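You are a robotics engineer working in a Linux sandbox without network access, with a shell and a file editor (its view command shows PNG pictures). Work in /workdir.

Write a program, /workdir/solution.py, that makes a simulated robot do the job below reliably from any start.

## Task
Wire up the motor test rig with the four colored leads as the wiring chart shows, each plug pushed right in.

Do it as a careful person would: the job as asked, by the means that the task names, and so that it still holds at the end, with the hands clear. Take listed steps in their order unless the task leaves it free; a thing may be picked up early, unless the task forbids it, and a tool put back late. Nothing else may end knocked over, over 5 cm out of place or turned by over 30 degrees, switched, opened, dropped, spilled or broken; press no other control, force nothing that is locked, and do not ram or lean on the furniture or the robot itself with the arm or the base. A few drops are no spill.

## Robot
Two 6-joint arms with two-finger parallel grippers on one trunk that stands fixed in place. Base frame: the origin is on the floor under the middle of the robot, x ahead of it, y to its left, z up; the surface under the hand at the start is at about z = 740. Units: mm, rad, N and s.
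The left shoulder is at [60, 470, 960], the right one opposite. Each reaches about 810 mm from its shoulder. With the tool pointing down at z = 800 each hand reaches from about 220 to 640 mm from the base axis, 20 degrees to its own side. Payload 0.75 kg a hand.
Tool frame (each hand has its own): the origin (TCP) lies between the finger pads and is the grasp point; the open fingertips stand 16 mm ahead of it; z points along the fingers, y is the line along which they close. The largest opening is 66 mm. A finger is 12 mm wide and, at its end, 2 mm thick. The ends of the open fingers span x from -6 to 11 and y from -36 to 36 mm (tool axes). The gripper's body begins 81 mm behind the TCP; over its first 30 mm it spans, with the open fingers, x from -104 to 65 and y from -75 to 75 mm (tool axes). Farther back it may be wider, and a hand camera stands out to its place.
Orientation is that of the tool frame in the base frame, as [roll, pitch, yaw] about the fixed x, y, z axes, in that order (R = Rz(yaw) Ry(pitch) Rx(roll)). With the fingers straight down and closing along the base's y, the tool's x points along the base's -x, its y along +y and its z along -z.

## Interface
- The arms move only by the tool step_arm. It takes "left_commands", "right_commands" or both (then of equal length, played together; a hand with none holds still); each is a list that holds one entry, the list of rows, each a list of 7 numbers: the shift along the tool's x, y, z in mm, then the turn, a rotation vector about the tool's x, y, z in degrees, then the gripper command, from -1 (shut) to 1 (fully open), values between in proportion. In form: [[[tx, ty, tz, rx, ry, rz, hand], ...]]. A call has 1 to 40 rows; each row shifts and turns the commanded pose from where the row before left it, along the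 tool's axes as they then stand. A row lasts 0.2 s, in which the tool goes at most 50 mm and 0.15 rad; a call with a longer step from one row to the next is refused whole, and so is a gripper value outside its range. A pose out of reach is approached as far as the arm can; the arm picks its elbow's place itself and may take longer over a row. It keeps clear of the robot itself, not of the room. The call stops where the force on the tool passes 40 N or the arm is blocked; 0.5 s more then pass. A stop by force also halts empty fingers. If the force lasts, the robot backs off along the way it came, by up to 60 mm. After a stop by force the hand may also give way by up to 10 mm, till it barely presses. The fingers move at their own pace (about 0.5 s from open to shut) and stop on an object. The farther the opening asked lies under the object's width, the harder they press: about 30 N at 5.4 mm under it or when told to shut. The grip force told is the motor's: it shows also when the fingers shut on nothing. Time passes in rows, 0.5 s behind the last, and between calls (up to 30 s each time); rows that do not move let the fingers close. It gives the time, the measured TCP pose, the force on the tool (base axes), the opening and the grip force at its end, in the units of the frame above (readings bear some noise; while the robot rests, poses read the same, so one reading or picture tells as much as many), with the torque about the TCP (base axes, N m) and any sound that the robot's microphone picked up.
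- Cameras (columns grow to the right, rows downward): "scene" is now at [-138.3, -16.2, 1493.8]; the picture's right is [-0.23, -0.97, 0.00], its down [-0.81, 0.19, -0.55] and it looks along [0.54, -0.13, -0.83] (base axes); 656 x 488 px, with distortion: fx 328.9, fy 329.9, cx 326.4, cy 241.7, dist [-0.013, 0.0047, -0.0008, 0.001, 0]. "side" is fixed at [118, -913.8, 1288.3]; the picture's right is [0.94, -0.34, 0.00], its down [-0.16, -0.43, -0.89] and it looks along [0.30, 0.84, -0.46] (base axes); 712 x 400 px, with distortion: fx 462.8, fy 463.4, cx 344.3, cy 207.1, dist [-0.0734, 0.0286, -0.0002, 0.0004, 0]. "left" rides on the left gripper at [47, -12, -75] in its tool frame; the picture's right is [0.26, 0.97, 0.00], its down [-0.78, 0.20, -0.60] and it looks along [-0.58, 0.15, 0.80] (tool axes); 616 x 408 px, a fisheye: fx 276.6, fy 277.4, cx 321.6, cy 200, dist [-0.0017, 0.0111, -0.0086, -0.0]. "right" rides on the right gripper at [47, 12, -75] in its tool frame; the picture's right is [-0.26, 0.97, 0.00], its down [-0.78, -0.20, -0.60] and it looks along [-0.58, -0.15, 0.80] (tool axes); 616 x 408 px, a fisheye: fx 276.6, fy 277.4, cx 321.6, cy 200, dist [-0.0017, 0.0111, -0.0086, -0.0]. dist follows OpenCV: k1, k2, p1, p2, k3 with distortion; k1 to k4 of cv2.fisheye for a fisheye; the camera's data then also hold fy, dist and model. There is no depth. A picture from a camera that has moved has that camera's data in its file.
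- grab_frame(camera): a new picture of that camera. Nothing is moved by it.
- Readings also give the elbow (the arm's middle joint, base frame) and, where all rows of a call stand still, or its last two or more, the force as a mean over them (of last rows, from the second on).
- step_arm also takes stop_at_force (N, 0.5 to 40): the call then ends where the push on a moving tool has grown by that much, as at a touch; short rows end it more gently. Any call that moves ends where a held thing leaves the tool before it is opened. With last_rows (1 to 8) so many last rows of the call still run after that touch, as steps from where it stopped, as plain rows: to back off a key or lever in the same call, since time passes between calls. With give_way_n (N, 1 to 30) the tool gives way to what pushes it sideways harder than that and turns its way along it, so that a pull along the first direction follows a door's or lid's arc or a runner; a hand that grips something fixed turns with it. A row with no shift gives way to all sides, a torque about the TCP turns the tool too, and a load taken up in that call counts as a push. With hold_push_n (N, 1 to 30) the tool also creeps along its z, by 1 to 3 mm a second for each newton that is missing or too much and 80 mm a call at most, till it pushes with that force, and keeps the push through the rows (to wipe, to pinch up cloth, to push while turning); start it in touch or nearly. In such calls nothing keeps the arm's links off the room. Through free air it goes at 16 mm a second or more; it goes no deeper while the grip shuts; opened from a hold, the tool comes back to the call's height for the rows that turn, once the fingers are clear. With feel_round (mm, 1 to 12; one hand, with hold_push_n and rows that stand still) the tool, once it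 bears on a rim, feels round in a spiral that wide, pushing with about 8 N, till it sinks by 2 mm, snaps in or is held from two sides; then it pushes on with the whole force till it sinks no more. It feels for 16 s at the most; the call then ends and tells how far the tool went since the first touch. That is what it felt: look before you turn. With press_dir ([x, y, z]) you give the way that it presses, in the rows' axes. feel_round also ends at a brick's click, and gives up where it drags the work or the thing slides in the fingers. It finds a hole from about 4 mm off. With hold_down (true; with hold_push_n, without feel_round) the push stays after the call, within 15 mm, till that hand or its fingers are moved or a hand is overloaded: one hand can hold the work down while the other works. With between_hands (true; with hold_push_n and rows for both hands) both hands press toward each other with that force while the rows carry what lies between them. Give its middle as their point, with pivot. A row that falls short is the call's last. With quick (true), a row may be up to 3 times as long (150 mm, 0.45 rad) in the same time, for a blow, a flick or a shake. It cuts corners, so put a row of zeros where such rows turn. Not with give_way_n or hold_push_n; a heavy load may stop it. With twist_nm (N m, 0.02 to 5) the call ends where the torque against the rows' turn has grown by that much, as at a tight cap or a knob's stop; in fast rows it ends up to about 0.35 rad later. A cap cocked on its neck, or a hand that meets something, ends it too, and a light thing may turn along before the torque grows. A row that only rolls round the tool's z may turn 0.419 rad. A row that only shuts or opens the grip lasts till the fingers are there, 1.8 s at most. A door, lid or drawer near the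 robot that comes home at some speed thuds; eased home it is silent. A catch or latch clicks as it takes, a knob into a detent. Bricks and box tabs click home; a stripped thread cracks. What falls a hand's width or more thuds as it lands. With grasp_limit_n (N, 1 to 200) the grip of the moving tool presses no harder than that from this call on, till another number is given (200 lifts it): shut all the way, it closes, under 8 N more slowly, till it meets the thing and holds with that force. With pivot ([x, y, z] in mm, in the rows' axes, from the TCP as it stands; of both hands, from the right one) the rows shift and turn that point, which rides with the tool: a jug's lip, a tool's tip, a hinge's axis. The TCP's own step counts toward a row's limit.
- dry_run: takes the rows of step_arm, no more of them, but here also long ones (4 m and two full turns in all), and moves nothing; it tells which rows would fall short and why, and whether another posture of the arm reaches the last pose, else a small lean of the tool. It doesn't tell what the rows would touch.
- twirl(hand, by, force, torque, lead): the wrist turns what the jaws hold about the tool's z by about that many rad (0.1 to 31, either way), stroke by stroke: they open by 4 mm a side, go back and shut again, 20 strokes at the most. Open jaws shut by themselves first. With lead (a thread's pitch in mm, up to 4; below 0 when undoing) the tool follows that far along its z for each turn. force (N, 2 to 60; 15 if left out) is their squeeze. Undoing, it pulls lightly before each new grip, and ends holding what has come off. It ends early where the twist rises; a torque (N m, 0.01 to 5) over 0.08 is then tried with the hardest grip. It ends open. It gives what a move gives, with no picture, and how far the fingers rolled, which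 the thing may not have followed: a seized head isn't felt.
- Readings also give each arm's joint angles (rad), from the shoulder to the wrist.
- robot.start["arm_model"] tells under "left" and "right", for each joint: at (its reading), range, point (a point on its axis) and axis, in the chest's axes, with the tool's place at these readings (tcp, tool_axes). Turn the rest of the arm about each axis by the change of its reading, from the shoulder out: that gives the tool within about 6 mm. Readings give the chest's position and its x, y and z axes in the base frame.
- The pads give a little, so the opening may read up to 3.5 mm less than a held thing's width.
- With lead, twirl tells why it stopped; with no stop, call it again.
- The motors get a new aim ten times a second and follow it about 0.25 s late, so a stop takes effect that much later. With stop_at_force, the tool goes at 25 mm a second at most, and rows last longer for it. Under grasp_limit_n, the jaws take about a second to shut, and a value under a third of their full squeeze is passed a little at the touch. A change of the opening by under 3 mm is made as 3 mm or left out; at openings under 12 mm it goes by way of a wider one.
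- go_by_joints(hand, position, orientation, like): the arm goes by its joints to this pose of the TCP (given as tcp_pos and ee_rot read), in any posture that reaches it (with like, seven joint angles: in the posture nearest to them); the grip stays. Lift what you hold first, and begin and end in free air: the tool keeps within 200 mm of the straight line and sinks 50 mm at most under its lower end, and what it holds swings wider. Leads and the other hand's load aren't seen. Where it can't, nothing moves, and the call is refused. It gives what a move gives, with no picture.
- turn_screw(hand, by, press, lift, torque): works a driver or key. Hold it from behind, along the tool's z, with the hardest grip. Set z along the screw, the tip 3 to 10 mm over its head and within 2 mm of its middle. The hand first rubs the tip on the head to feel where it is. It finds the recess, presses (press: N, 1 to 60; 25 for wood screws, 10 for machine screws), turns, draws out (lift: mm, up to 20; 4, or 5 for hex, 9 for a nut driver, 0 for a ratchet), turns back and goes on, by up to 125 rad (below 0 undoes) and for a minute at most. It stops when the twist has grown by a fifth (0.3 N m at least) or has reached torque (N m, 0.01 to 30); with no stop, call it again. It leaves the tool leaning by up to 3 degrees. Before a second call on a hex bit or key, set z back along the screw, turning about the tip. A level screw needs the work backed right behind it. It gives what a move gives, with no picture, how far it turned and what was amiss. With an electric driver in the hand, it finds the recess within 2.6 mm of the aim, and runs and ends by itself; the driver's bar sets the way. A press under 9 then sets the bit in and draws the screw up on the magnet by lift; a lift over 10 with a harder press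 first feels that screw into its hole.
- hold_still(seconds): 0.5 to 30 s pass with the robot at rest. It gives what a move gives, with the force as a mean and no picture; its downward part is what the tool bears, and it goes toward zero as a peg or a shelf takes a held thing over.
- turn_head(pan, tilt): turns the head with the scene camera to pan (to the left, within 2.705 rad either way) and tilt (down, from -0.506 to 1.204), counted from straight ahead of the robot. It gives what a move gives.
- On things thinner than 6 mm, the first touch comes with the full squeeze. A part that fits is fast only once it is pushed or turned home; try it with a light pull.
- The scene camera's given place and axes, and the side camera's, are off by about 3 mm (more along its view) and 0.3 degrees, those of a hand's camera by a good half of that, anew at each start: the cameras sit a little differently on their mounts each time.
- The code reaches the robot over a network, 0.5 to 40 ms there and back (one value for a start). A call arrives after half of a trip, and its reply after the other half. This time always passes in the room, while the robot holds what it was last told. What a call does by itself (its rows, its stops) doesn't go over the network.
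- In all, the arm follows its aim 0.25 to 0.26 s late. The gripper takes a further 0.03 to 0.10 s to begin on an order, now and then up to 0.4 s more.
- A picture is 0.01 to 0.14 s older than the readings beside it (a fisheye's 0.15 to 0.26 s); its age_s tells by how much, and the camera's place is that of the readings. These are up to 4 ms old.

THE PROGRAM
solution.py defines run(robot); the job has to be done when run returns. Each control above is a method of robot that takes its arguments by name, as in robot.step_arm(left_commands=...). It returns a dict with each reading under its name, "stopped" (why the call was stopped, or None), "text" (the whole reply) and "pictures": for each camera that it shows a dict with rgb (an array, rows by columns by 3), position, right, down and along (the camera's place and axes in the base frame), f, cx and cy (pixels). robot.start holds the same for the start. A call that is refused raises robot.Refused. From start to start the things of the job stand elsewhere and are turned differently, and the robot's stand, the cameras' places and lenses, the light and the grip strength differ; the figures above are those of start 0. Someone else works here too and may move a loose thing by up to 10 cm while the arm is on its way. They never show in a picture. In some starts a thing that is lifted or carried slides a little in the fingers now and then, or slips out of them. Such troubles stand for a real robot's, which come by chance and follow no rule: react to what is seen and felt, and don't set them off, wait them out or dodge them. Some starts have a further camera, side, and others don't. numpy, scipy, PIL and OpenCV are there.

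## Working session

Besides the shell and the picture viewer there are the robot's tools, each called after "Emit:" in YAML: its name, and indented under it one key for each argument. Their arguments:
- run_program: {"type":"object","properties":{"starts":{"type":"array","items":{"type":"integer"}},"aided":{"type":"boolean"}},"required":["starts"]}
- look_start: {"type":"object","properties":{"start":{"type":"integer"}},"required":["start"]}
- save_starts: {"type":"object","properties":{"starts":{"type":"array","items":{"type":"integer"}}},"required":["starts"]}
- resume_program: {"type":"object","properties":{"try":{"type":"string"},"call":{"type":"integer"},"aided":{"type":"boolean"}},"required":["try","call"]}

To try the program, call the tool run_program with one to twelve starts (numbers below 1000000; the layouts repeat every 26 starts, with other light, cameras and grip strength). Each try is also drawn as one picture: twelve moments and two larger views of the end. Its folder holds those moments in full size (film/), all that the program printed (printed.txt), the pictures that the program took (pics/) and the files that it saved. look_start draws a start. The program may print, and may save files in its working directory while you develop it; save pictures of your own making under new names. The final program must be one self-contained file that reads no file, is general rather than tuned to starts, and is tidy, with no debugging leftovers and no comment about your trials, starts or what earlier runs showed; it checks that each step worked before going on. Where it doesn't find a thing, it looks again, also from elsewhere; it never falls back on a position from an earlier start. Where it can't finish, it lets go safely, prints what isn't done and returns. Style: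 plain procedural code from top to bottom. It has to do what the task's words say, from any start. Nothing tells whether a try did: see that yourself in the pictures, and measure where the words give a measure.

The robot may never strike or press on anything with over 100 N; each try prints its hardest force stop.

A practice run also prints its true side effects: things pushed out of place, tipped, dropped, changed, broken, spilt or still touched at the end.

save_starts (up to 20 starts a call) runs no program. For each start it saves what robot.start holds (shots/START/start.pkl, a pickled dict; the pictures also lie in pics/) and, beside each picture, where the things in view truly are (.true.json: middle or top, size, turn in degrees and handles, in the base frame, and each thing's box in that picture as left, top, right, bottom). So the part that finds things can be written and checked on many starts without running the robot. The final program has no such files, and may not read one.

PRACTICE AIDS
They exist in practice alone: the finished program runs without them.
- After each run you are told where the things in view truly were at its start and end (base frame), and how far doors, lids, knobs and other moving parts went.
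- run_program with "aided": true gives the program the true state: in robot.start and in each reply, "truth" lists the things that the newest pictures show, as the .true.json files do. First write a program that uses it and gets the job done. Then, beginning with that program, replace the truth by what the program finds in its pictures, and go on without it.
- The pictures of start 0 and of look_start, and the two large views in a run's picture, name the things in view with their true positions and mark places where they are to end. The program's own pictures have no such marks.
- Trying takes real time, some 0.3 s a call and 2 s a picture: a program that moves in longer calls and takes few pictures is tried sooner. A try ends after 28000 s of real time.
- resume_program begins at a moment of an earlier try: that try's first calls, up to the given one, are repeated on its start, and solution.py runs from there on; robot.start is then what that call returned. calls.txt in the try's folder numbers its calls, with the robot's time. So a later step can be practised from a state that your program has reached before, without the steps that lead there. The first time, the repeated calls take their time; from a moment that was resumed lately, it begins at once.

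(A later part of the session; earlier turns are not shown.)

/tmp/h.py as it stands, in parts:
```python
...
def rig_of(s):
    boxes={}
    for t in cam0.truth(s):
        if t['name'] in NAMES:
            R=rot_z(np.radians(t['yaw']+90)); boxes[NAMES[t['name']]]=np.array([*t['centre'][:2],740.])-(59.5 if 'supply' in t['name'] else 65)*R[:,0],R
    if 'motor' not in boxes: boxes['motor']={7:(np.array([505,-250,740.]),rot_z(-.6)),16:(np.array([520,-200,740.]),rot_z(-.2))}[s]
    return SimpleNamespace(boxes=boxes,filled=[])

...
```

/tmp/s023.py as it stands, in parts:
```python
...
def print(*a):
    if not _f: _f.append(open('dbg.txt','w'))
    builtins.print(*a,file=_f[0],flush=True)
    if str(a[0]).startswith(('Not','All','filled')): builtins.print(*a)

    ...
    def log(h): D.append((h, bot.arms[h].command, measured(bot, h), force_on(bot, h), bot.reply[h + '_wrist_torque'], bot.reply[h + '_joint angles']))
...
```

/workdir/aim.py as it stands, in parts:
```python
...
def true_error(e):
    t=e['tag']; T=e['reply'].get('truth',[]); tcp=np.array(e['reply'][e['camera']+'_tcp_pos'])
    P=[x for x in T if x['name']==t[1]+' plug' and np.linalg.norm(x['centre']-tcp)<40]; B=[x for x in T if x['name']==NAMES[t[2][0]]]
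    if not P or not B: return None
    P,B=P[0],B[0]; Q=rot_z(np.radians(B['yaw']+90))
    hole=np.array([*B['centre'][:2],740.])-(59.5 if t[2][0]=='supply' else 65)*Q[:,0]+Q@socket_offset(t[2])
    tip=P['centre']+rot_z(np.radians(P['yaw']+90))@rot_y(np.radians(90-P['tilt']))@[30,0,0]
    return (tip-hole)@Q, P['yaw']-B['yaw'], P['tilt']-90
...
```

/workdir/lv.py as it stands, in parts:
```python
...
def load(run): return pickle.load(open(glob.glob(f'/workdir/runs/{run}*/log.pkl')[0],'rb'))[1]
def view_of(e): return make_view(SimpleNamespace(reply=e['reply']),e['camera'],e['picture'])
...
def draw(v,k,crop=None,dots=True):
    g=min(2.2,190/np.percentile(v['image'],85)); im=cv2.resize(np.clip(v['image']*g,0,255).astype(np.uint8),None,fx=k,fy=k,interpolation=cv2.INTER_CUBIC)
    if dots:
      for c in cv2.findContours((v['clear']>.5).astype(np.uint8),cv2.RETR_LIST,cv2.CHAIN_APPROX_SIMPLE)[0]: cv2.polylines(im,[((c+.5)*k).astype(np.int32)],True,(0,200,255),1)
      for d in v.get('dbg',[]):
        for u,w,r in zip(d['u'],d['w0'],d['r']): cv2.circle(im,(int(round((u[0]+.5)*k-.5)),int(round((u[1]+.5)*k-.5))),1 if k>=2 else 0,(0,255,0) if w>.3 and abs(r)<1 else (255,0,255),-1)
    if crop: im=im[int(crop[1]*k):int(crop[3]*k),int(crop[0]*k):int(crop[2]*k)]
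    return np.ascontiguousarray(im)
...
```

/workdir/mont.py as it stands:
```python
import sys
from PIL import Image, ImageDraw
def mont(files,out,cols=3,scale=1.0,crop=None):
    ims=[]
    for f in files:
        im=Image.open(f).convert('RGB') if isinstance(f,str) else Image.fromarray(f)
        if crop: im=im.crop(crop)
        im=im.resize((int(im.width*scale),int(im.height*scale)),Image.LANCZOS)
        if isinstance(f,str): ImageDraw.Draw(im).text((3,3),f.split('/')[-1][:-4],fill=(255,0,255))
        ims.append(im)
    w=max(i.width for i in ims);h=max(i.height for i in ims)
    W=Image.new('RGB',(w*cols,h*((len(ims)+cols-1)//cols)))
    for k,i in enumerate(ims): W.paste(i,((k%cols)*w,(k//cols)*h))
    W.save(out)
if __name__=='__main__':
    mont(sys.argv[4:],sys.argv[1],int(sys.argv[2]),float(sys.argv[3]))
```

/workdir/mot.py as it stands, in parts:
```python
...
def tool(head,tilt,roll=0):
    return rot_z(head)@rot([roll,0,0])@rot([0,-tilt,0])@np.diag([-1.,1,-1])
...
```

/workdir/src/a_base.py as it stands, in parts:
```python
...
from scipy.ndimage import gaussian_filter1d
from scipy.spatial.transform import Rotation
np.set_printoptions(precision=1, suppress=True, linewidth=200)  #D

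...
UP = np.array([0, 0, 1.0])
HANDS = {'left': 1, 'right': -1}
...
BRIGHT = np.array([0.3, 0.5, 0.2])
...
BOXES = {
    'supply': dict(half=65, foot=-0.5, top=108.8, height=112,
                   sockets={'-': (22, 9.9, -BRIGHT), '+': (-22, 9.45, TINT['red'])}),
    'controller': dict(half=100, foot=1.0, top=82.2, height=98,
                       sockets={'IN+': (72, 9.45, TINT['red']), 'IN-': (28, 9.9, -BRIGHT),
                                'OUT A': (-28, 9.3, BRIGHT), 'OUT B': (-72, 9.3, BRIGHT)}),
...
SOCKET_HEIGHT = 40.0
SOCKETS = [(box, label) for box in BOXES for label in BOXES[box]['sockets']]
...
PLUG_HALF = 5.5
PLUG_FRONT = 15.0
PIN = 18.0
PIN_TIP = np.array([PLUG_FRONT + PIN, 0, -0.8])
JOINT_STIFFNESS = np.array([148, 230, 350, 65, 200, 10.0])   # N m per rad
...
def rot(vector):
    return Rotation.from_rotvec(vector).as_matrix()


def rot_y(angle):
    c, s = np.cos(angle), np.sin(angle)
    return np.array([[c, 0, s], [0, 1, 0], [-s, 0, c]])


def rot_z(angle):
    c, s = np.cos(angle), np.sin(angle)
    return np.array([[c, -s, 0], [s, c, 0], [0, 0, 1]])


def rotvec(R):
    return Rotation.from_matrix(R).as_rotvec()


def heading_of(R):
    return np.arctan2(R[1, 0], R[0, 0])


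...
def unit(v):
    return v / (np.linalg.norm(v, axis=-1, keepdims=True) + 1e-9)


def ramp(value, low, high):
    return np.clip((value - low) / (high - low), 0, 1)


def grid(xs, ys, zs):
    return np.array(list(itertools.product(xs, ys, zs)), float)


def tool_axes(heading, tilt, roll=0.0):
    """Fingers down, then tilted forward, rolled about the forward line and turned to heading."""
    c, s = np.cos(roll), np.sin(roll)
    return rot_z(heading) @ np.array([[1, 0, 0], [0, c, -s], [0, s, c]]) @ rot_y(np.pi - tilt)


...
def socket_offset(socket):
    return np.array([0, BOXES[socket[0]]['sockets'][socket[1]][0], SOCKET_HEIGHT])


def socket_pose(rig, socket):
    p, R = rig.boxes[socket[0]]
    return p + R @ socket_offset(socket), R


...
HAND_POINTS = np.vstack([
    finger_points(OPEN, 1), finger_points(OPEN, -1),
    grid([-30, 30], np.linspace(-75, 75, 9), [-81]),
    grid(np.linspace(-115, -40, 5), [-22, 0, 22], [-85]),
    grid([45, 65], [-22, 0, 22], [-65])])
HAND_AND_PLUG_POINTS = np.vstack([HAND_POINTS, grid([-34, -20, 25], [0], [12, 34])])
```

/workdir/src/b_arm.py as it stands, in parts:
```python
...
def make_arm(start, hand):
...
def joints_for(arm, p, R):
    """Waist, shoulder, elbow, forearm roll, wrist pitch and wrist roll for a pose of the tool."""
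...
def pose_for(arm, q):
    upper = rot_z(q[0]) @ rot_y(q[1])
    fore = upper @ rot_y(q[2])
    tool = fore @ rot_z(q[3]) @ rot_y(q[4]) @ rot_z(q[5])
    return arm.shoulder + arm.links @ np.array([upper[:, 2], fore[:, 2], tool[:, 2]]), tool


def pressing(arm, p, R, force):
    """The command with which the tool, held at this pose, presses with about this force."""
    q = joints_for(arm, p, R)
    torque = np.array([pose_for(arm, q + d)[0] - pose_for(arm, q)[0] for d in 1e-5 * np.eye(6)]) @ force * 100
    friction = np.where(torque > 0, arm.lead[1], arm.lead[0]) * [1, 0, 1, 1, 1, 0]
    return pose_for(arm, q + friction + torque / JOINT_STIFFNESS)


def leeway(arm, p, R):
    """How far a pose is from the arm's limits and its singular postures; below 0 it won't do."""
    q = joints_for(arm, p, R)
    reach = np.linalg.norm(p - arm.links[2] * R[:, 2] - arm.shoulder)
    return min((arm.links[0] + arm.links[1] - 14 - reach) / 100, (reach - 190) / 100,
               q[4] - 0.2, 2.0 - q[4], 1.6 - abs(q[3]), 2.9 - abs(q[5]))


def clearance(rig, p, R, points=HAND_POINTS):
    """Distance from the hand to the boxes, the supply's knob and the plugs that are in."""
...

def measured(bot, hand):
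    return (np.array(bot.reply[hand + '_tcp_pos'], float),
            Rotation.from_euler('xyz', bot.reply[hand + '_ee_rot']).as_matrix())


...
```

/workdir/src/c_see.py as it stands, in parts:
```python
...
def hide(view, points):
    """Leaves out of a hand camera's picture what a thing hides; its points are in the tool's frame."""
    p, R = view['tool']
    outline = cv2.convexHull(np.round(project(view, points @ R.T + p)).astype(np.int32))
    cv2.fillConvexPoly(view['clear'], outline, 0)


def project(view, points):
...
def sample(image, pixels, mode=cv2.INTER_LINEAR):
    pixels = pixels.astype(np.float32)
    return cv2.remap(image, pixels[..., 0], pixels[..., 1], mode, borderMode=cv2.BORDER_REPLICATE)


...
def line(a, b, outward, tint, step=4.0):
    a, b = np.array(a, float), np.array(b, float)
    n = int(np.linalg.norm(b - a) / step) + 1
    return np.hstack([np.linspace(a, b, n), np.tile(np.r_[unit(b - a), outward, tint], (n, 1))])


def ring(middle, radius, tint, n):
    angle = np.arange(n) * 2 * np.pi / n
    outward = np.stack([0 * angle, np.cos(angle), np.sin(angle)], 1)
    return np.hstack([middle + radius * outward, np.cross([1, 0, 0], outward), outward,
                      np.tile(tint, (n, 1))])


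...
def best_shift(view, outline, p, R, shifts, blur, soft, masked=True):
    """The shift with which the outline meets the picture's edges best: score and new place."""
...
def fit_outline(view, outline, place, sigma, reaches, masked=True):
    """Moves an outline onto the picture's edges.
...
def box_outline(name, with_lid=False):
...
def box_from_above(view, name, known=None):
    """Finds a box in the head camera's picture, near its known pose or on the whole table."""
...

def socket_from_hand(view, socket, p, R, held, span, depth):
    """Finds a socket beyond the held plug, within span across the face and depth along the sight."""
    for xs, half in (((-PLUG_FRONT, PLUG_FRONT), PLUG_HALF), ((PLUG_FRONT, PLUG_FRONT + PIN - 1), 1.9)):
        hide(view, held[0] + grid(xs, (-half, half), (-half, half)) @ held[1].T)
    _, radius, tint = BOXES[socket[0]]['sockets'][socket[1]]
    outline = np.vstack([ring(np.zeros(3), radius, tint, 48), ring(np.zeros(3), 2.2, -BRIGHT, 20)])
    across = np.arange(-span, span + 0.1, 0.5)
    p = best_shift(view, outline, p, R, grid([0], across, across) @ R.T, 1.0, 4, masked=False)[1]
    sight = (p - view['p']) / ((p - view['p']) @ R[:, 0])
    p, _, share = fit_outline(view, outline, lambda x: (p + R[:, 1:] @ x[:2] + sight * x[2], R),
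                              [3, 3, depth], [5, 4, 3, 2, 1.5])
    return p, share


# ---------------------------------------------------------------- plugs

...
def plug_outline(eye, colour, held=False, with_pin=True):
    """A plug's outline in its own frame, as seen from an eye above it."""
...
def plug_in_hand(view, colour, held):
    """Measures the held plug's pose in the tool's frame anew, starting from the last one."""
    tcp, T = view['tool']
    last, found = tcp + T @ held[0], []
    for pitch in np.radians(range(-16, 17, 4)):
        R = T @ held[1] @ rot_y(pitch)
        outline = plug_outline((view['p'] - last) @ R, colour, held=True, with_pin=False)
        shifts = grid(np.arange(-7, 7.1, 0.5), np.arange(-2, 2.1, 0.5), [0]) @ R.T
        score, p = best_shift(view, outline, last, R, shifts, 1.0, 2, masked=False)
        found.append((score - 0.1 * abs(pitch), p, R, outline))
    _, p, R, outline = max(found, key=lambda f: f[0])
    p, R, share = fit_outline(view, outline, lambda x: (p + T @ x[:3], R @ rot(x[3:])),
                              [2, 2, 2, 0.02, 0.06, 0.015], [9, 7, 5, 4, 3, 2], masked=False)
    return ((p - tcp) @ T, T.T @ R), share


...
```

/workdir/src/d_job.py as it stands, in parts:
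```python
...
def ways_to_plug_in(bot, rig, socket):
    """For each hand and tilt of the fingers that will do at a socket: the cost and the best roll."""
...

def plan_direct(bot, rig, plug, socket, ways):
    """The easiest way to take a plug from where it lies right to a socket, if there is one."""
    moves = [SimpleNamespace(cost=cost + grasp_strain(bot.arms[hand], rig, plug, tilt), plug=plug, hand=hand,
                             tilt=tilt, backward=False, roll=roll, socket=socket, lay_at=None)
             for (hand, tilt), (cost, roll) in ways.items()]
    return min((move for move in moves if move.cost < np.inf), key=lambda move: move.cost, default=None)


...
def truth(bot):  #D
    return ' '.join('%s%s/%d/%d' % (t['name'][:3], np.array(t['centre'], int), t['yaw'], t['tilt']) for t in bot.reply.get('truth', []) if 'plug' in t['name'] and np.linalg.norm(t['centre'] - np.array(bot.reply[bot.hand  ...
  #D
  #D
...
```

View /workdir/v/a.png

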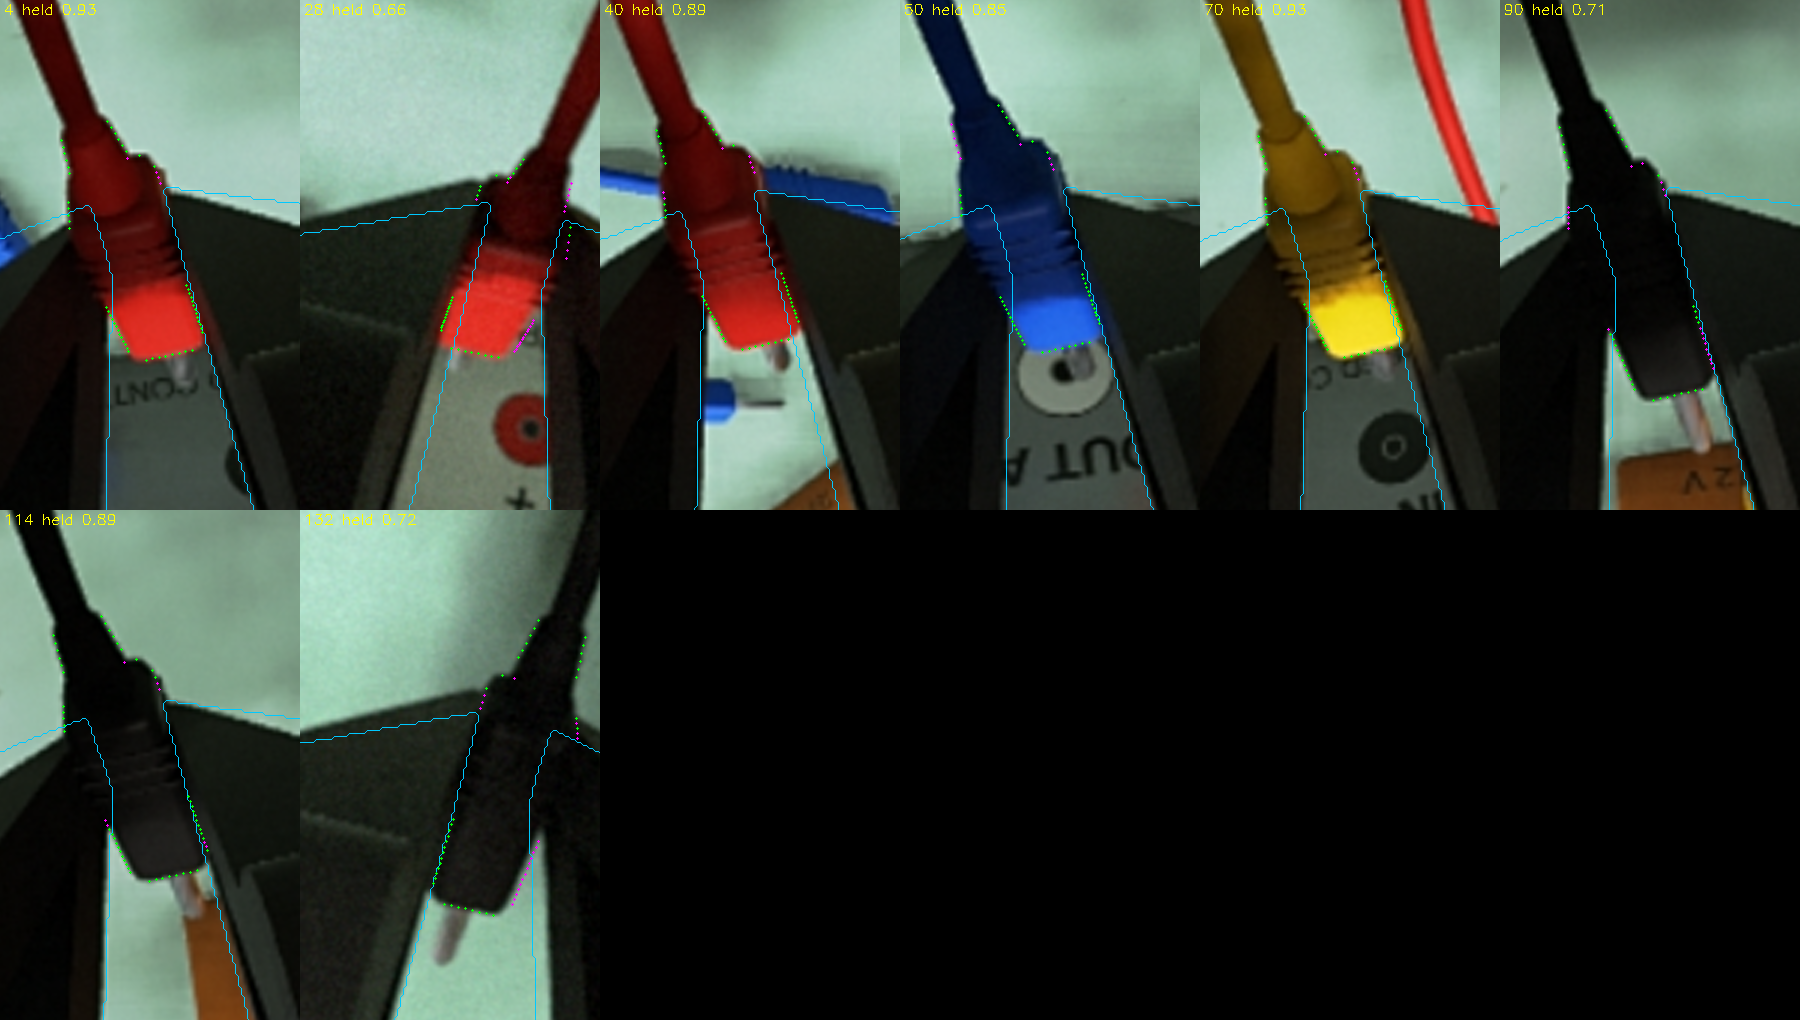

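```bash
cd /workdir && python - <<'EOF'
a=open('src/a_base.py').read()
a=a.replace('''from scipy.spatial.transform import Rotation
''','''from scipy.spatial.distance import cdist
from scipy.spatial.transform import Rotation
''')
a=a.replace('''HAND_AND_PLUG_POINTS =''','''WRIST_POINTS = np.vstack([
    grid([-30, 30], np.linspace(-75, 75, 7), [-110]),
    grid(np.linspace(-115, -40, 4), [-22, 22], [-140]),
    grid([-30, 30], [-30, 30], [-140, -170, -200, -230])])
HAND_AND_PLUG_POINTS =''')
open('src/a_base.py','w').write(a)
a=open('src/b_arm.py').read()
a=a.replace('''    friction = np.where(torque > 0, arm.lead[1], arm.lead[0]) * [1, 0, 1, 1, 1, 0]
    return pose_for(arm, q + friction + torque / JOINT_STIFFNESS)
''','''    spring = torque / JOINT_STIFFNESS
    return pose_for(arm, q + spring + np.clip(np.mean(arm.lead, 0) + spring, *arm.lead))
''')
a=a.replace('''def measured(bot, hand):''','''def body_of(arm, p, R):
    """Points on the hand, the wrist and the forearm for a pose of the tool."""
    q = joints_for(arm, p, R)
    fore = rot_z(q[0]) @ rot_y(q[1] + q[2])
    forearm = grid([-25, 25], [-25, 25], np.linspace(0, -arm.links[1], 8)) @ fore.T - arm.links[2] * R[:, 2]
    return p + np.vstack([np.vstack([HAND_POINTS, WRIST_POINTS]) @ R.T, forearm])


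def measured(bot, hand):''')
open('src/b_arm.py','w').write(a)
a=open('src/d_job.py').read()
a=a.replace('''def plan_direct(''','''def plan_hold(bot, rig, hand, socket, busy):
    """The pose in which a hand best holds the controller down, clear of the busy arm's body."""
    foot, Q = rig.boxes['controller']
    arm, side, options = bot.arms[hand], HANDS[hand], []
    points = np.vstack([HAND_POINTS[HAND_POINTS[:, 2] < -35], WRIST_POINTS])
    for x, y, heading, tilt, spin in itertools.product((45, 70, 90), (-25, 0, 25, 45), np.radians(range(-100, 21, 20)),
                                                       (0.3, 0.55, 0.8, 1.0), (-0.8, -0.4, 0, 0.4, 0.8)):
        T = tool_axes(side * heading, tilt) @ rot_z(spin)
        p = foot + Q @ [x, side * y, BOXES['controller']['height']] - T @ [2.5, 0, 17]
        lever = abs(side * y - socket_offset(socket)[1])
        options.append((lever / 50 + 1.5 * tilt + 0.5 * abs(spin) + abs(x - 70) / 60, p, T))
    best = (np.inf, None)
    for cost, p, T in sorted(options, key=lambda option: option[0]):
        room = min(leeway(arm, p + height * UP, T) for height in (-60, 0, 50))
        if cost < best[0] and room > 0:
            gap = min(cdist(body_of(arm, p, T), busy).min() - 15, 2 * clearance(rig, p, T, points))
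            cost += 3 * ramp(room, 0.2, 0) ** 2 + 5 * ramp(gap, 60, 15) ** 2
            if gap > 15 and cost < best[0]:
                best = cost, (p, T)
                bot.why = round(cost, 1), round(gap), round(room, 2), ((p + T @ [2.5, 0, 17] - foot) @ Q)[:2].round(), np.arccos(-T[2, 2]).round(1)  #D
    return best[1]


def plan_direct(''')
open('src/d_job.py','w').write(a)
EOF
cat > /tmp/h2.py <<'EOF'
import sys,time; sys.path.insert(0,'/tmp'); sys.path.insert(0,'/workdir')
from h import *
t0=time.time()
for s in range(0,26,2):
    st=pickle.load(open(f'shots/{s}/start.pkl','rb')); bot=SimpleNamespace(arms={h:make_arm(st,h) for h in HANDS}); rig=rig_of(s); o=[]
    for k in SOCKETS[2:6]:
        W=ways_to_plug_in(bot,rig,k); p,R=socket_pose(rig,k)
        for hand in HANDS:
            w=[(c,t,r) for (h,t),(c,r) in W.items() if h==hand]
            if not w: o.append('%-22s'%'  .'); continue
            c,t,r=min(w); T=tool_axes(heading_of(R),t,r); home=p-22*R[:,0]-T@[2.5,0,16]
            g=plan_hold(bot,rig,'left' if hand=='right' else 'right',k,body_of(bot.arms[hand],home,T))
            o.append('%-22s'%('%s%.0f '%(hand[0],c)+('%.0f g%d %d,%d t%.1f'%(bot.why[0],bot.why[1],*bot.why[3],bot.why[4]) if g else 'NONE')))
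    print('%2d'%s,'|'.join(o))
print(time.time()-t0)
EOF
python /tmp/h2.py
```

```text
 0 l1 3 g47 90,0 t0.5    |r1 NONE               |l2 3 g40 90,-25 t0.5  |r1 NONE               |  .                   |r1 NONE               |  .                   |r1 8 g21 45,45 t0.8   
 2 l1 4 g39 90,-25 t0.5  |r1 NONE               |l1 5 g25 90,0 t0.8    |r1 6 g18 45,25 t1.0   |l1 6 g18 90,-25 t0.8  |r1 5 g30 70,45 t0.5   |l2 NONE               |r1 4 g53 70,45 t0.5   
 4 l1 3 g48 70,-45 t0.3  |r1 NONE               |l2 3 g42 70,-45 t0.3  |r1 NONE               |  .                   |r1 NONE               |  .                   |r1 6 g27 45,25 t0.8   
 6 l1 4 g39 70,-45 t0.5  |r2 NONE               |l1 4 g33 70,-45 t0.5  |r1 NONE               |l3 4 g29 90,-45 t0.5  |r1 NONE               |  .                   |r1 8 g24 45,45 t0.8   
 8 l1 5 g39 90,-45 t0.5  |r2 9 g15 90,45 t0.5   |l1 7 g16 70,0 t0.8    |r1 8 g19 90,45 t0.5   |l1 NONE               |r1 4 g32 70,45 t0.5   |l2 NONE               |r1 4 g43 70,45 t0.5   
10 l1 6 g29 45,-45 t0.5  |r4 6 g28 90,45 t0.5   |l1 8 g21 70,-45 t0.5  |r2 3 g43 90,45 t0.5   |l1 NONE               |r1 3 g43 70,45 t0.5   |l1 NONE               |r1 4 g49 70,25 t0.5   
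12 l2 3 g47 70,-25 t0.5  |r1 NONE               |l3 3 g50 45,-25 t0.5  |r1 NONE               |  .                   |r1 NONE               |  .                   |r1 8 g19 45,25 t1.0   
14 l1 6 g30 45,-45 t0.5  |r2 NONE               |l1 8 g18 70,-45 t0.5  |r1 9 g17 90,45 t0.5   |l1 NONE               |r1 7 g21 70,45 t0.5   |l2 NONE               |r1 4 g42 70,45 t0.5   
16 l1 5 g35 90,-25 t0.8  |r3 7 g21 90,45 t1.0   |l1 7 g29 70,-25 t0.8  |r1 7 g19 90,45 t1.0   |l1 6 g15 70,-25 t1.0  |r1 7 g23 45,45 t0.8   |l2 7 g16 70,-25 t1.0  |r1 5 g37 45,25 t0.8   
18 l1 6 g24 70,-25 t0.8  |r3 4 g33 70,45 t0.8   |l1 7 g19 70,-25 t1.0  |r2 2 g41 90,45 t0.5   |l1 NONE               |r1 3 g48 90,45 t0.5   |l1 NONE               |r1 3 g60 70,25 t0.5   
20 l1 4 g36 70,-25 t0.5  |r2 7 g19 90,25 t1.0   |l1 5 g28 70,-25 t0.8  |r1 6 g18 90,25 t0.8   |l1 6 g18 70,-25 t1.0  |r1 5 g30 70,45 t0.5   |l2 NONE               |r1 4 g61 90,45 t0.5   
22 l1 4 g36 70,-25 t0.5  |r2 7 g19 90,25 t1.0   |l1 3 g44 90,-25 t0.8  |r1 6 g19 90,25 t0.8   |l1 6 g19 90,-25 t0.8  |r1 4 g37 90,25 t0.8   |l2 7 g19 90,-25 t1.0  |r1 4 g49 90,45 t0.5   
24 l1 NONE               |  .                   |l1 NONE               |r4 4 g27 70,45 t0.5   |l1 NONE               |r2 4 g43 45,45 t0.5   |l1 NONE               |r1 4 g46 70,45 t0.5   
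30.860831022262573
```

```bash
cd /workdir && python -c "
import cv2,numpy as np
from mont import mont
a=cv2.imread('runs/023_start0/pics/065_left.png')[...,::-1]; b=cv2.imread('runs/023_start0/pics/089_side.png')[...,::-1]
mont([np.ascontiguousarray(np.clip(a*1.5,0,255).astype(np.uint8)),np.ascontiguousarray(cv2.resize(b[60:264,200:508],None,fx=2,fy=2,interpolation=cv2.INTER_CUBIC))],'v/a.png',2)"
```

```text
(no output)
```

View /workdir/v/a.png

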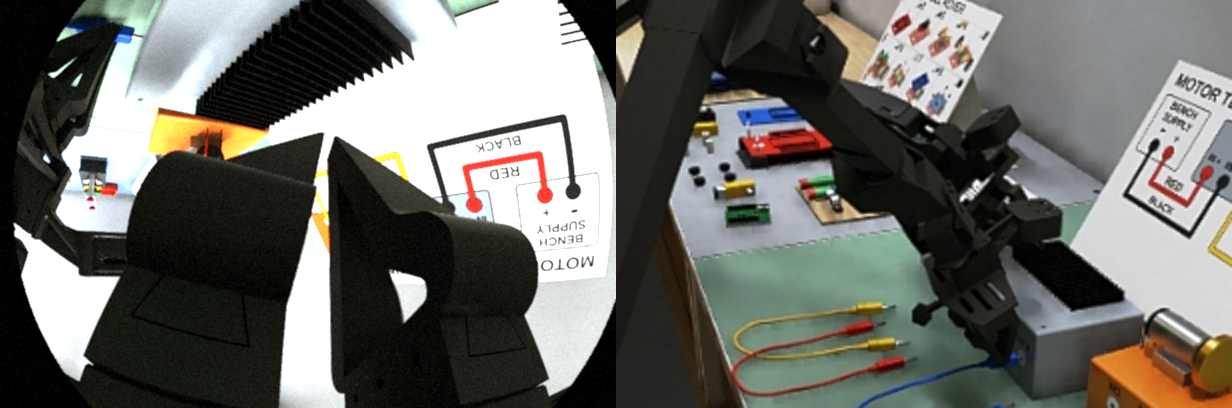

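```bash
cd /workdir && cat > /tmp/m.py <<'EOF'
import sys; sys.path.insert(0,'/tmp'); sys.path.insert(0,'/workdir')
from h import *
ims=[]
for r in ('030_start1','030_start3','030_start9'):
    e=load(r)[0]; v=view_of(e); p,R,s=box_from_above(v,'controller')
    g=np.stack(np.meshgrid(np.arange(160,-20,-.5),np.arange(120,-120,-.5),[98],indexing='ij'),-1)[:,:,0]
    im=np.clip(sample(v['image'],project(v,g@R.T+p),cv2.INTER_CUBIC)*1.3,0,255).astype(np.uint8)
    for x in range(0,160,20): cv2.line(im,(0,(160-x)*2),(480,(160-x)*2),(255,255,0) if x%100 else (255,0,0),1)
    for y in (-60,0,60): cv2.line(im,((120-y)*2,0),((120-y)*2,360),(0,255,255),1)
    ims.append(im)
mont(ims,'v/a.png',3)
o=[]
for s in range(26):
    r=rig_of(s); p,R=r.boxes['controller']
    for t in cam0.truth(s):
        if 'chart' in t['name']: o.append(((np.array(t['centre'])-p)@R).round().tolist()+[t['size'],t['tilt'],round(t['yaw']+90-np.degrees(heading_of(R)))])
print(o[:12])
EOF
python /tmp/m.py
```

```text
[]
```

View /workdir/v/a.png

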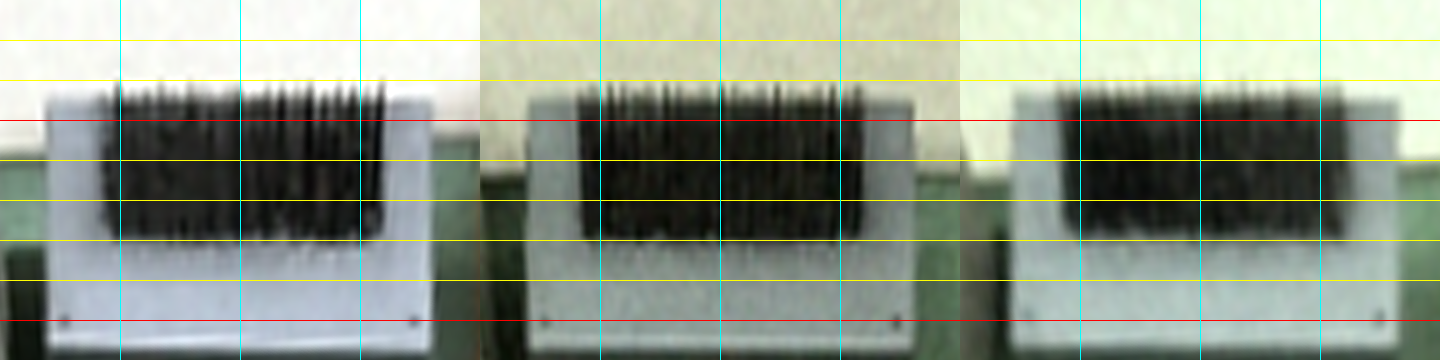

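```bash
cd /workdir && python - <<'EOF'
a=open('src/c_see.py').read()
i=a.index('def socket_from_hand'); j=a.index('# ---------------------------------------------------------------- plugs')
a=a[:i]+'''def socket_from_hand(view, socket, p, R, held, span):
    """Finds a socket beyond the held plug, within span of p; the box's edges tell its distance."""
    tcp, T = view['tool']
    for xs, half in (((-PLUG_FRONT, PLUG_FRONT), PLUG_HALF), ((PLUG_FRONT, PLUG_FRONT + PIN - 1), 1.9)):
        hide(view, held[0] + grid(xs, (-half, half), (-half, half)) @ held[1].T)
    _, radius, tint = BOXES[socket[0]]['sockets'][socket[1]]
    disc = np.vstack([ring(np.zeros(3), radius, tint, 48), ring(np.zeros(3), 2.2, -BRIGHT, 20)])
    across = np.arange(-span, span + 0.1, 0.5)
    p = best_shift(view, disc, p, R, grid([0], across, across) @ R.T, 1.0, 4, masked=False)[1]
    top = BOXES[socket[0]]['top'] - SOCKET_HEIGHT
    face = box_outline(socket[0]) - np.r_[socket_offset(socket), np.zeros(9)]
    face = np.vstack([disc, face[np.linalg.norm(face[:, :3], axis=1) > 12], line((0, -12, top), (0, 12, top), UP, -BRIGHT, 1)])
    sight = np.outer(np.arange(-1.5 * span, 1.5 * span + 0.1), unit(p - view['p']))
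    p = best_shift(view, face, p, R, sight, 1.5, 3)[1]
    p, R, _ = fit_outline(view, face, lambda x: (p + x[:3], rot(x[3:]) @ R),
                          [4, 4, 4, 0.015, 0.015, 0.015], [5, 4, 3, 2, 1.5, 1.5])
    return p, R, fit_outline(view, disc, lambda x: (p + R[:, 1:] @ x, R), [0.1, 0.1], [1.5])[2]


'''+a[j:]
a=a.replace('''    tcp, T = view['tool']
    for xs, half''','''    for xs, half''')
open('src/c_see.py','w').write(a)
EOF
cat > /tmp/w.py <<'EOF'
import sys; sys.path.insert(0,'/workdir')
from aim import *
import functools
def variant(view, colour, held, along=(-6,-3,0,3,6), sp=3, pen=0.3, pitches=range(-16,17,4), sig=0.06):
    tcp, T = view['tool']
    last, found = tcp + T @ held[0], []
    sight = unit(last - view['p'])
    for pitch in np.radians(pitches):
        R = T @ held[1] @ rot_y(pitch)
        outline = plug_outline((view['p'] - last) @ R, colour, held=True, with_pin=False)
        shifts = grid(np.arange(-7, 7.1, 0.5), np.arange(-2, 2.1, 0.5), along) @ np.array([R[:,0],R[:,1],sight])
        score, p = best_shift(view, outline, last, R, shifts, 1.0, 2, masked=False)
        found.append((score - pen * abs(pitch), p, R, outline))
    _, p, R, outline = max(found, key=lambda f: f[0])
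    p, R, share = fit_outline(view, outline, lambda x: (p + T @ x[:3], R @ rot(x[3:])),
                              [sp, sp, sp, 0.02, sig, 0.015], [7, 5, 4, 3, 2, 2], masked=False)
    return ((p - tcp) @ T, T.T @ R), share
D=[]
for f in sorted(glob.glob('runs/029*/log.pkl')+glob.glob('runs/030*/log.pkl')):
    L=pickle.load(open(f,'rb'))[1]
    for i,e in enumerate(L):
        if e['tag'][0]=='held' and L[i+2]['tag'][0]=='socket' and true_error(L[i+2]):
            g=L[i+2]; t=g['tag']; v=view_of(g); p,Q,s=socket_from_hand(v,t[2],t[3],t[4],t[5],12)
            D.append((f[5:-8],i+2,g,e['tag'][2],p,Q,s,true_error(g)))
def ev(fn,show=False):
    rows=[]
    for f,i,e,h0,p,Q,s,te in D:
        v=view_of(e); t=e['tag']; h,s1=fn(v,t[1],h0); tcp,T=v['tool']; tip=tcp+T@(h[0]+h[1]@PIN_TIP); o=np.degrees(rotvec(Q.T@T@h[1]))
        rows.append(np.r_[(tip-p)@Q-te[0],o[2]-te[1],-o[1]-te[2]])
        if show: print(f,i,t[1][:3],t[2][1],e['camera'][0],rows[-1],h[0]-h0[0],'%.1f %.2f %.2f'%(np.degrees(rotvec(h0[1].T@h[1]))[1],s1,s))
    r=np.array(rows); print('mean',r.mean(0),'sd',r.std(0),'max',abs(r-r.mean(0)).max(0))
if __name__=='__main__':
    ev(lambda v,c,h:(h,1)); ev(plug_in_hand); ev(functools.partial(variant,along=(0,),sp=2)); ev(functools.partial(variant,pitches=[0],sig=.02)); ev(variant,True)
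EOF
python /tmp/w.py | sed 's/  */ /g'
```

```text
mean [-0.6 1. -1.3 -0.3 -1.1] sd [1.8 0.9 1.6 0.8 2.2] max [3.8 2.8 3.4 1.8 5.1]
mean [ 0.6 0.3 -0.1 -0.1 0.7] sd [2.3 1. 1. 0.7 1.9] max [8.3 2.2 2.1 1.5 4. ]
mean [ 0.6 0.3 -0.3 -0.1 0.3] sd [2.3 1. 1. 0.8 1.9] max [8.5 2.2 2. 1.9 4.4]
mean [ 0.3 0.3 -0.7 -0.2 -1.1] sd [2.1 1.1 1.9 0.7 2.1] max [5. 2. 7.9 1.6 4.9]
029_start0 6 red IN+ r [ 0.7 0.4 0.6 -0.8 1.7] [-2.5 -0.8 2.2] -0.6 0.93 1.00
029_start0 30 red + l [-2.5 0.5 0.1 -0.2 0.6] [ 0.3 -0.9 3.3] -2.9 0.87 0.76
029_start0 42 red IN+ r [1.5 2. 0.6 0.1 3.5] [-0.7 -1. -3.2] 0.4 0.95 1.00
029_start0 52 blu OUT B r [1. 0.4 0. 0.2 0.8] [-2.2 -0.7 0.3] -0.6 0.95 0.83
029_start0 62 blu M1 r [-0.5 0.4 -0.8 0.7 -0.5] [-1.6 -0.5 -2.8] 0.7 0.89 0.88
029_start0 72 yel OUT A r [-0.7 1.2 1. -0.8 1.9] [-2.3 -0.9 -1. ] 0.1 0.96 0.84
029_start0 82 yel M2 r [-0.8 1.1 1. -0.1 0.5] [-0.3 -0.4 -1.7] -0.4 0.95 0.91
029_start0 92 bla IN- r [ 1.3 0.4 -8.9 -2.2 -6.3] [-1.3 -1.1 4.6] 3.2 0.68 1.00
029_start0 116 bla IN- r [-0.1 1.4 1. -1.3 1. ] [-2.1 -0.3 0.9] -0.1 0.84 1.00
029_start0 134 bla - l [-0.2 -0.2 0.1 1.3 2.8] [-0.3 -0.7 1.8] -4.4 0.73 1.00
029_start1 6 red IN+ r [-0. -0.2 0.8 -0.2 1.1] [-0.8 -1.1 -1. ] -0.8 0.91 0.95
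029_start1 16 red + l [ 0.1 -0.1 -0.5 -0.4 0.2] [-0.7 -1. 0.3] -1.4 0.91 1.00
029_start1 26 blu OUT B r [ 3.1 -1.7 -1.4 -0.4 -2.5] [-2.6 -1. 0.1] 0.6 0.71 0.93
029_start1 35 blu OUT B r [ 2.6 0.6 -1.1 -1.1 -1.6] [-2.8 -1.2 2. ] 0.5 0.79 0.94
029_start1 44 blu OUT B r [ 3.7 -1.2 -1.3 0.2 -0.6] [-2.9 -1.4 2. ] 0.4 0.86 0.99
029_start1 53 blu M1 r [-1.1 -1.1 -0.2 -0.8 -0.6] [-1.4 -1.6 1.3] -0.3 0.86 0.63
029_start1 63 blu OUT B r [ 2.7 -1.4 -1.8 -0.2 -2.2] [-2.5 -1.1 1.9] 1.1 0.83 0.85
029_start1 76 yel M2 r [ 0.3 -0.6 1.3 -0.3 4.2] [-1.3 -1.4 0.3] -1.2 0.97 0.91
029_start1 86 yel OUT A r [-4.6 1.9 1.5 -1. -5.1] [ 2.8 0. -4.7] 0.1 0.75 0.85
030_start1 6 blu OUT B r [ 2.4 -0.5 -0.5 0.4 1.9] [-0.6 -1.5 -0.2] -2.5 0.82 0.78
030_start2 6 blu OUT B r [ 4.1 2.2 -1.6 0.6 -1.8] [-0.9 1.7 0.1] -0.7 0.92 0.02
030_start2 55 blu OUT B r [ 0.6 -0.4 0.3 -0.3 0.5] [ 0.6 1.6 -0.7] -2.6 0.87 0.63
030_start3 6 blu OUT B r [-0.7 -0.6 -0.5 0.5 -3.4] [ 1.4 -1.6 -3.6] -2.4 0.87 0.75
030_start4 6 blu OUT B r [-1.2 0.8 0.4 0.3 -0.5] [ 0.6 -0.9 -0.1] -1.6 0.83 0.92
030_start5 6 blu OUT B r [ 1. -0. -2.2 1. 1.3] [-0.9 -1. -0.4] -3.1 0.81 0.93
030_start6 6 blu OUT B r [-1.3 0.9 0.6 -0.3 -2.7] [ 0.9 -1.2 -2.1] -1.3 0.90 0.86
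030_start8 6 blu OUT B r [-3.8 1.7 0.5 -0.9 -2.5] [-0.2 0.8 -2.2] -1.2 0.75 1.00
030_start8 30 blu OUT B r [-2.9 1.5 1.1 -0.4 -1.1] [-0.8 0.6 0.1] -0.4 0.90 0.88
030_start9 6 blu OUT B l [-0.8 1.2 -1.2 0.5 -3.9] [ 0.7 -0.9 -4.5] 1.3 0.80 0.94
mean [ 0.1 0.4 -0.4 -0.2 -0.5] sd [2.1 1. 1.9 0.7 2.4] max [4.7 2. 8.5 2. 5.9]
```

```bash
cd /workdir && cat > /tmp/v.py <<'EOF'
import sys; sys.path.insert(0,'/tmp')
from w import *
ims=[]
for f,i,e,h0,p,Q,s,te in D:
    if (f,i) in (('029_start0',92),('029_start1',86),('030_start2',6),('029_start1',44),('030_start8',6),('029_start0',30)):
        v=view_of(e); t=e['tag']; h,s1=variant(v,t[1],h0); socket_from_hand(v,t[2],t[3],t[4],h,12); x=305 if e['camera']=='left' else 325
        ims.append(draw(v,3,(x-55,70,x+55,260)))
mont(ims,'/workdir/v/a.png',6)
EOF
python /tmp/v.py; grep -B12 -A6 pop runs/029_start1/dbg.txt | cut -c1-150; ls runs/029_start1/film
```

```text
   check ('motor', 'M2') [ -6.8 -11.3  -2.9] 0.85 gap -0.4 1.0
RESULT in
yellow lead is in motor M2
== yellow 701
 spots yellow [(array([362., -26.]), 80, 1.08), (array([ 624., -374.]), -10, 0.96)]
 plan right [362.  -26.  745.5] 80 tilt 0.45 False ('controller', 'OUT A') 0 0.6
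   table yellow [362.4 -30.3 745.9] 75 score 1.22 share 0.65
   table yellow [363.4 -32.2 746.4] 75 score 1.20 share 0.65
   table yellow [364.4 -32.7 746.7] 75 score 1.15 share 0.66
   down [ 1.5 -0.3 -5.2] -8.0 [-0.4 -5.6 12.4] 2.2
   grip 9.9 32.5 [ 0.8  1.3 -5.6]
   held [-1.1  0.  13.8] [-2.6 -0.7 15.8] [ 0.2 -4.8 -0.1] 0.87
   ! right 728 ['heard: pop']
   box ('controller', 'OUT A') [-6.7 -9.8 -3.5] [ 1.6 -0.1 -4.3] 0.9
   socket moved [ 1.2 -5.5  2.1] 0.92 tip [-31.5  -0.8  26.4] 0.96 error [-32.3   3.4  -1.8]
   socket moved [0.3 1.2 0.2] 0.89 tip [-31.3  -0.6  26.5] 0.96 error [-18.1  -1.3  -0.4]
   socket moved [0.  1.1 0.2] 0.97 tip [-31.8  -0.5  26.6] 0.92 error [-5.   1.3  1.8]
     in 0 0 -0.1:-1 2.0:-1 4.3:-2 6.3:-2 8.0:-7 [ 8.   1.4 -0.5] [-6.5 -4.7  2.4] yel[ 494 -112  780]/-84/90
     push 7 [ 6.5 -0.5 -0.3] [-4.3 -1.2 -2.9] yel[ 500 -112  780]/-84/90
00_0s.png
01_42s.png
02_95s.png
03_145s.png
04_214s.png
05_321s.png
06_455s.png
07_554s.png
08_635s.png
09_770s.png
10_898s.png
11_989s.png
```

View /workdir/v/a.png

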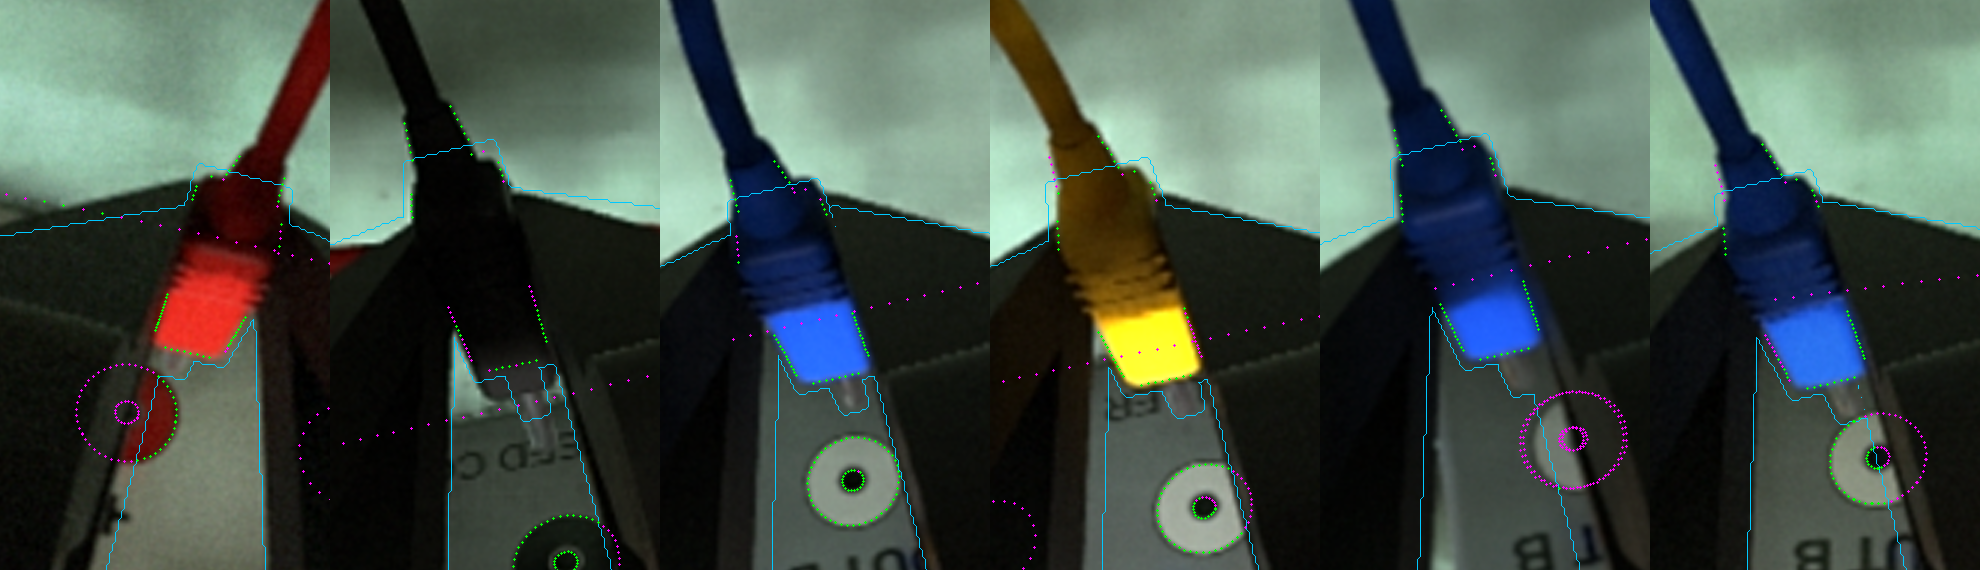

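```bash
cd /workdir && grep -A22 "== black 770" runs/029_start1/dbg.txt | cut -c1-150 | grep -v plan; python lv.py 029_start1 | tr ' ' '\n' | sed -n '90,99p' | tr '\n' ' '; python lv.py 029_start1 91:97 f
```

```text
== black 770
 spots black [(array([ 408., -356.]), 0, 1.23), (array([ 400., -266.]), -180, 1.16), (array([532.,  34.]), -180, 1.12)]
   table black [ 398.3 -268.3  746.4] -0 score 0.52 share 0.57
   table black [ 391.5 -279.8  748.7] 172 score 0.92 share 0.51
   table black [ 400.9 -272.7  751.5] -11 score 0.62 share 0.45
   table black [ 396.2 -279.9  743.7] -4 score 1.00 share 0.88
   table black [ 388.7 -280.   754.7] 170 score 0.98 share 0.59
   table black [ 395.  -271.7  751.7] 170 score 0.93 share 0.31
   table black [ 388.2 -280.4  756.4] -127 score 0.28 share 0.23
RESULT not taken
== black 821
 spots black [(array([ 408., -356.]), 0, 1.22), (array([ 400., -266.]), -180, 1.17), (array([536.,  34.]), -180, 1.12)]
   table black [ 398.3 -268.1  745. ] -1 score 0.55 share 0.56
   table black [ 392.8 -279.8  746.3] 177 score 0.96 share 0.58
   table black [ 399.9 -272.5  748.5] -12 score 0.66 share 0.48
89:check 90:survey 91:hover 92:hover 93:hover 94:hover 95:near 96:near 97:survey 98:hover    table black [ 398.3 -268.3  746.4] -0 score 0.52 share 0.57
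   table black [ 391.5 -279.8  748.7] 172 score 0.92 share 0.51
   table black [ 400.9 -272.7  751.5] -11 score 0.62 share 0.45
   table black [ 396.2 -279.9  743.7] -4 score 1.00 share 0.88
   table black [ 388.7 -280.   754.7] 170 score 0.98 share 0.59
   table black [ 395.  -271.7  751.7] 170 score 0.93 share 0.31
   table black [ 388.2 -280.4  756.4] -127 score 0.28 share 0.23
```

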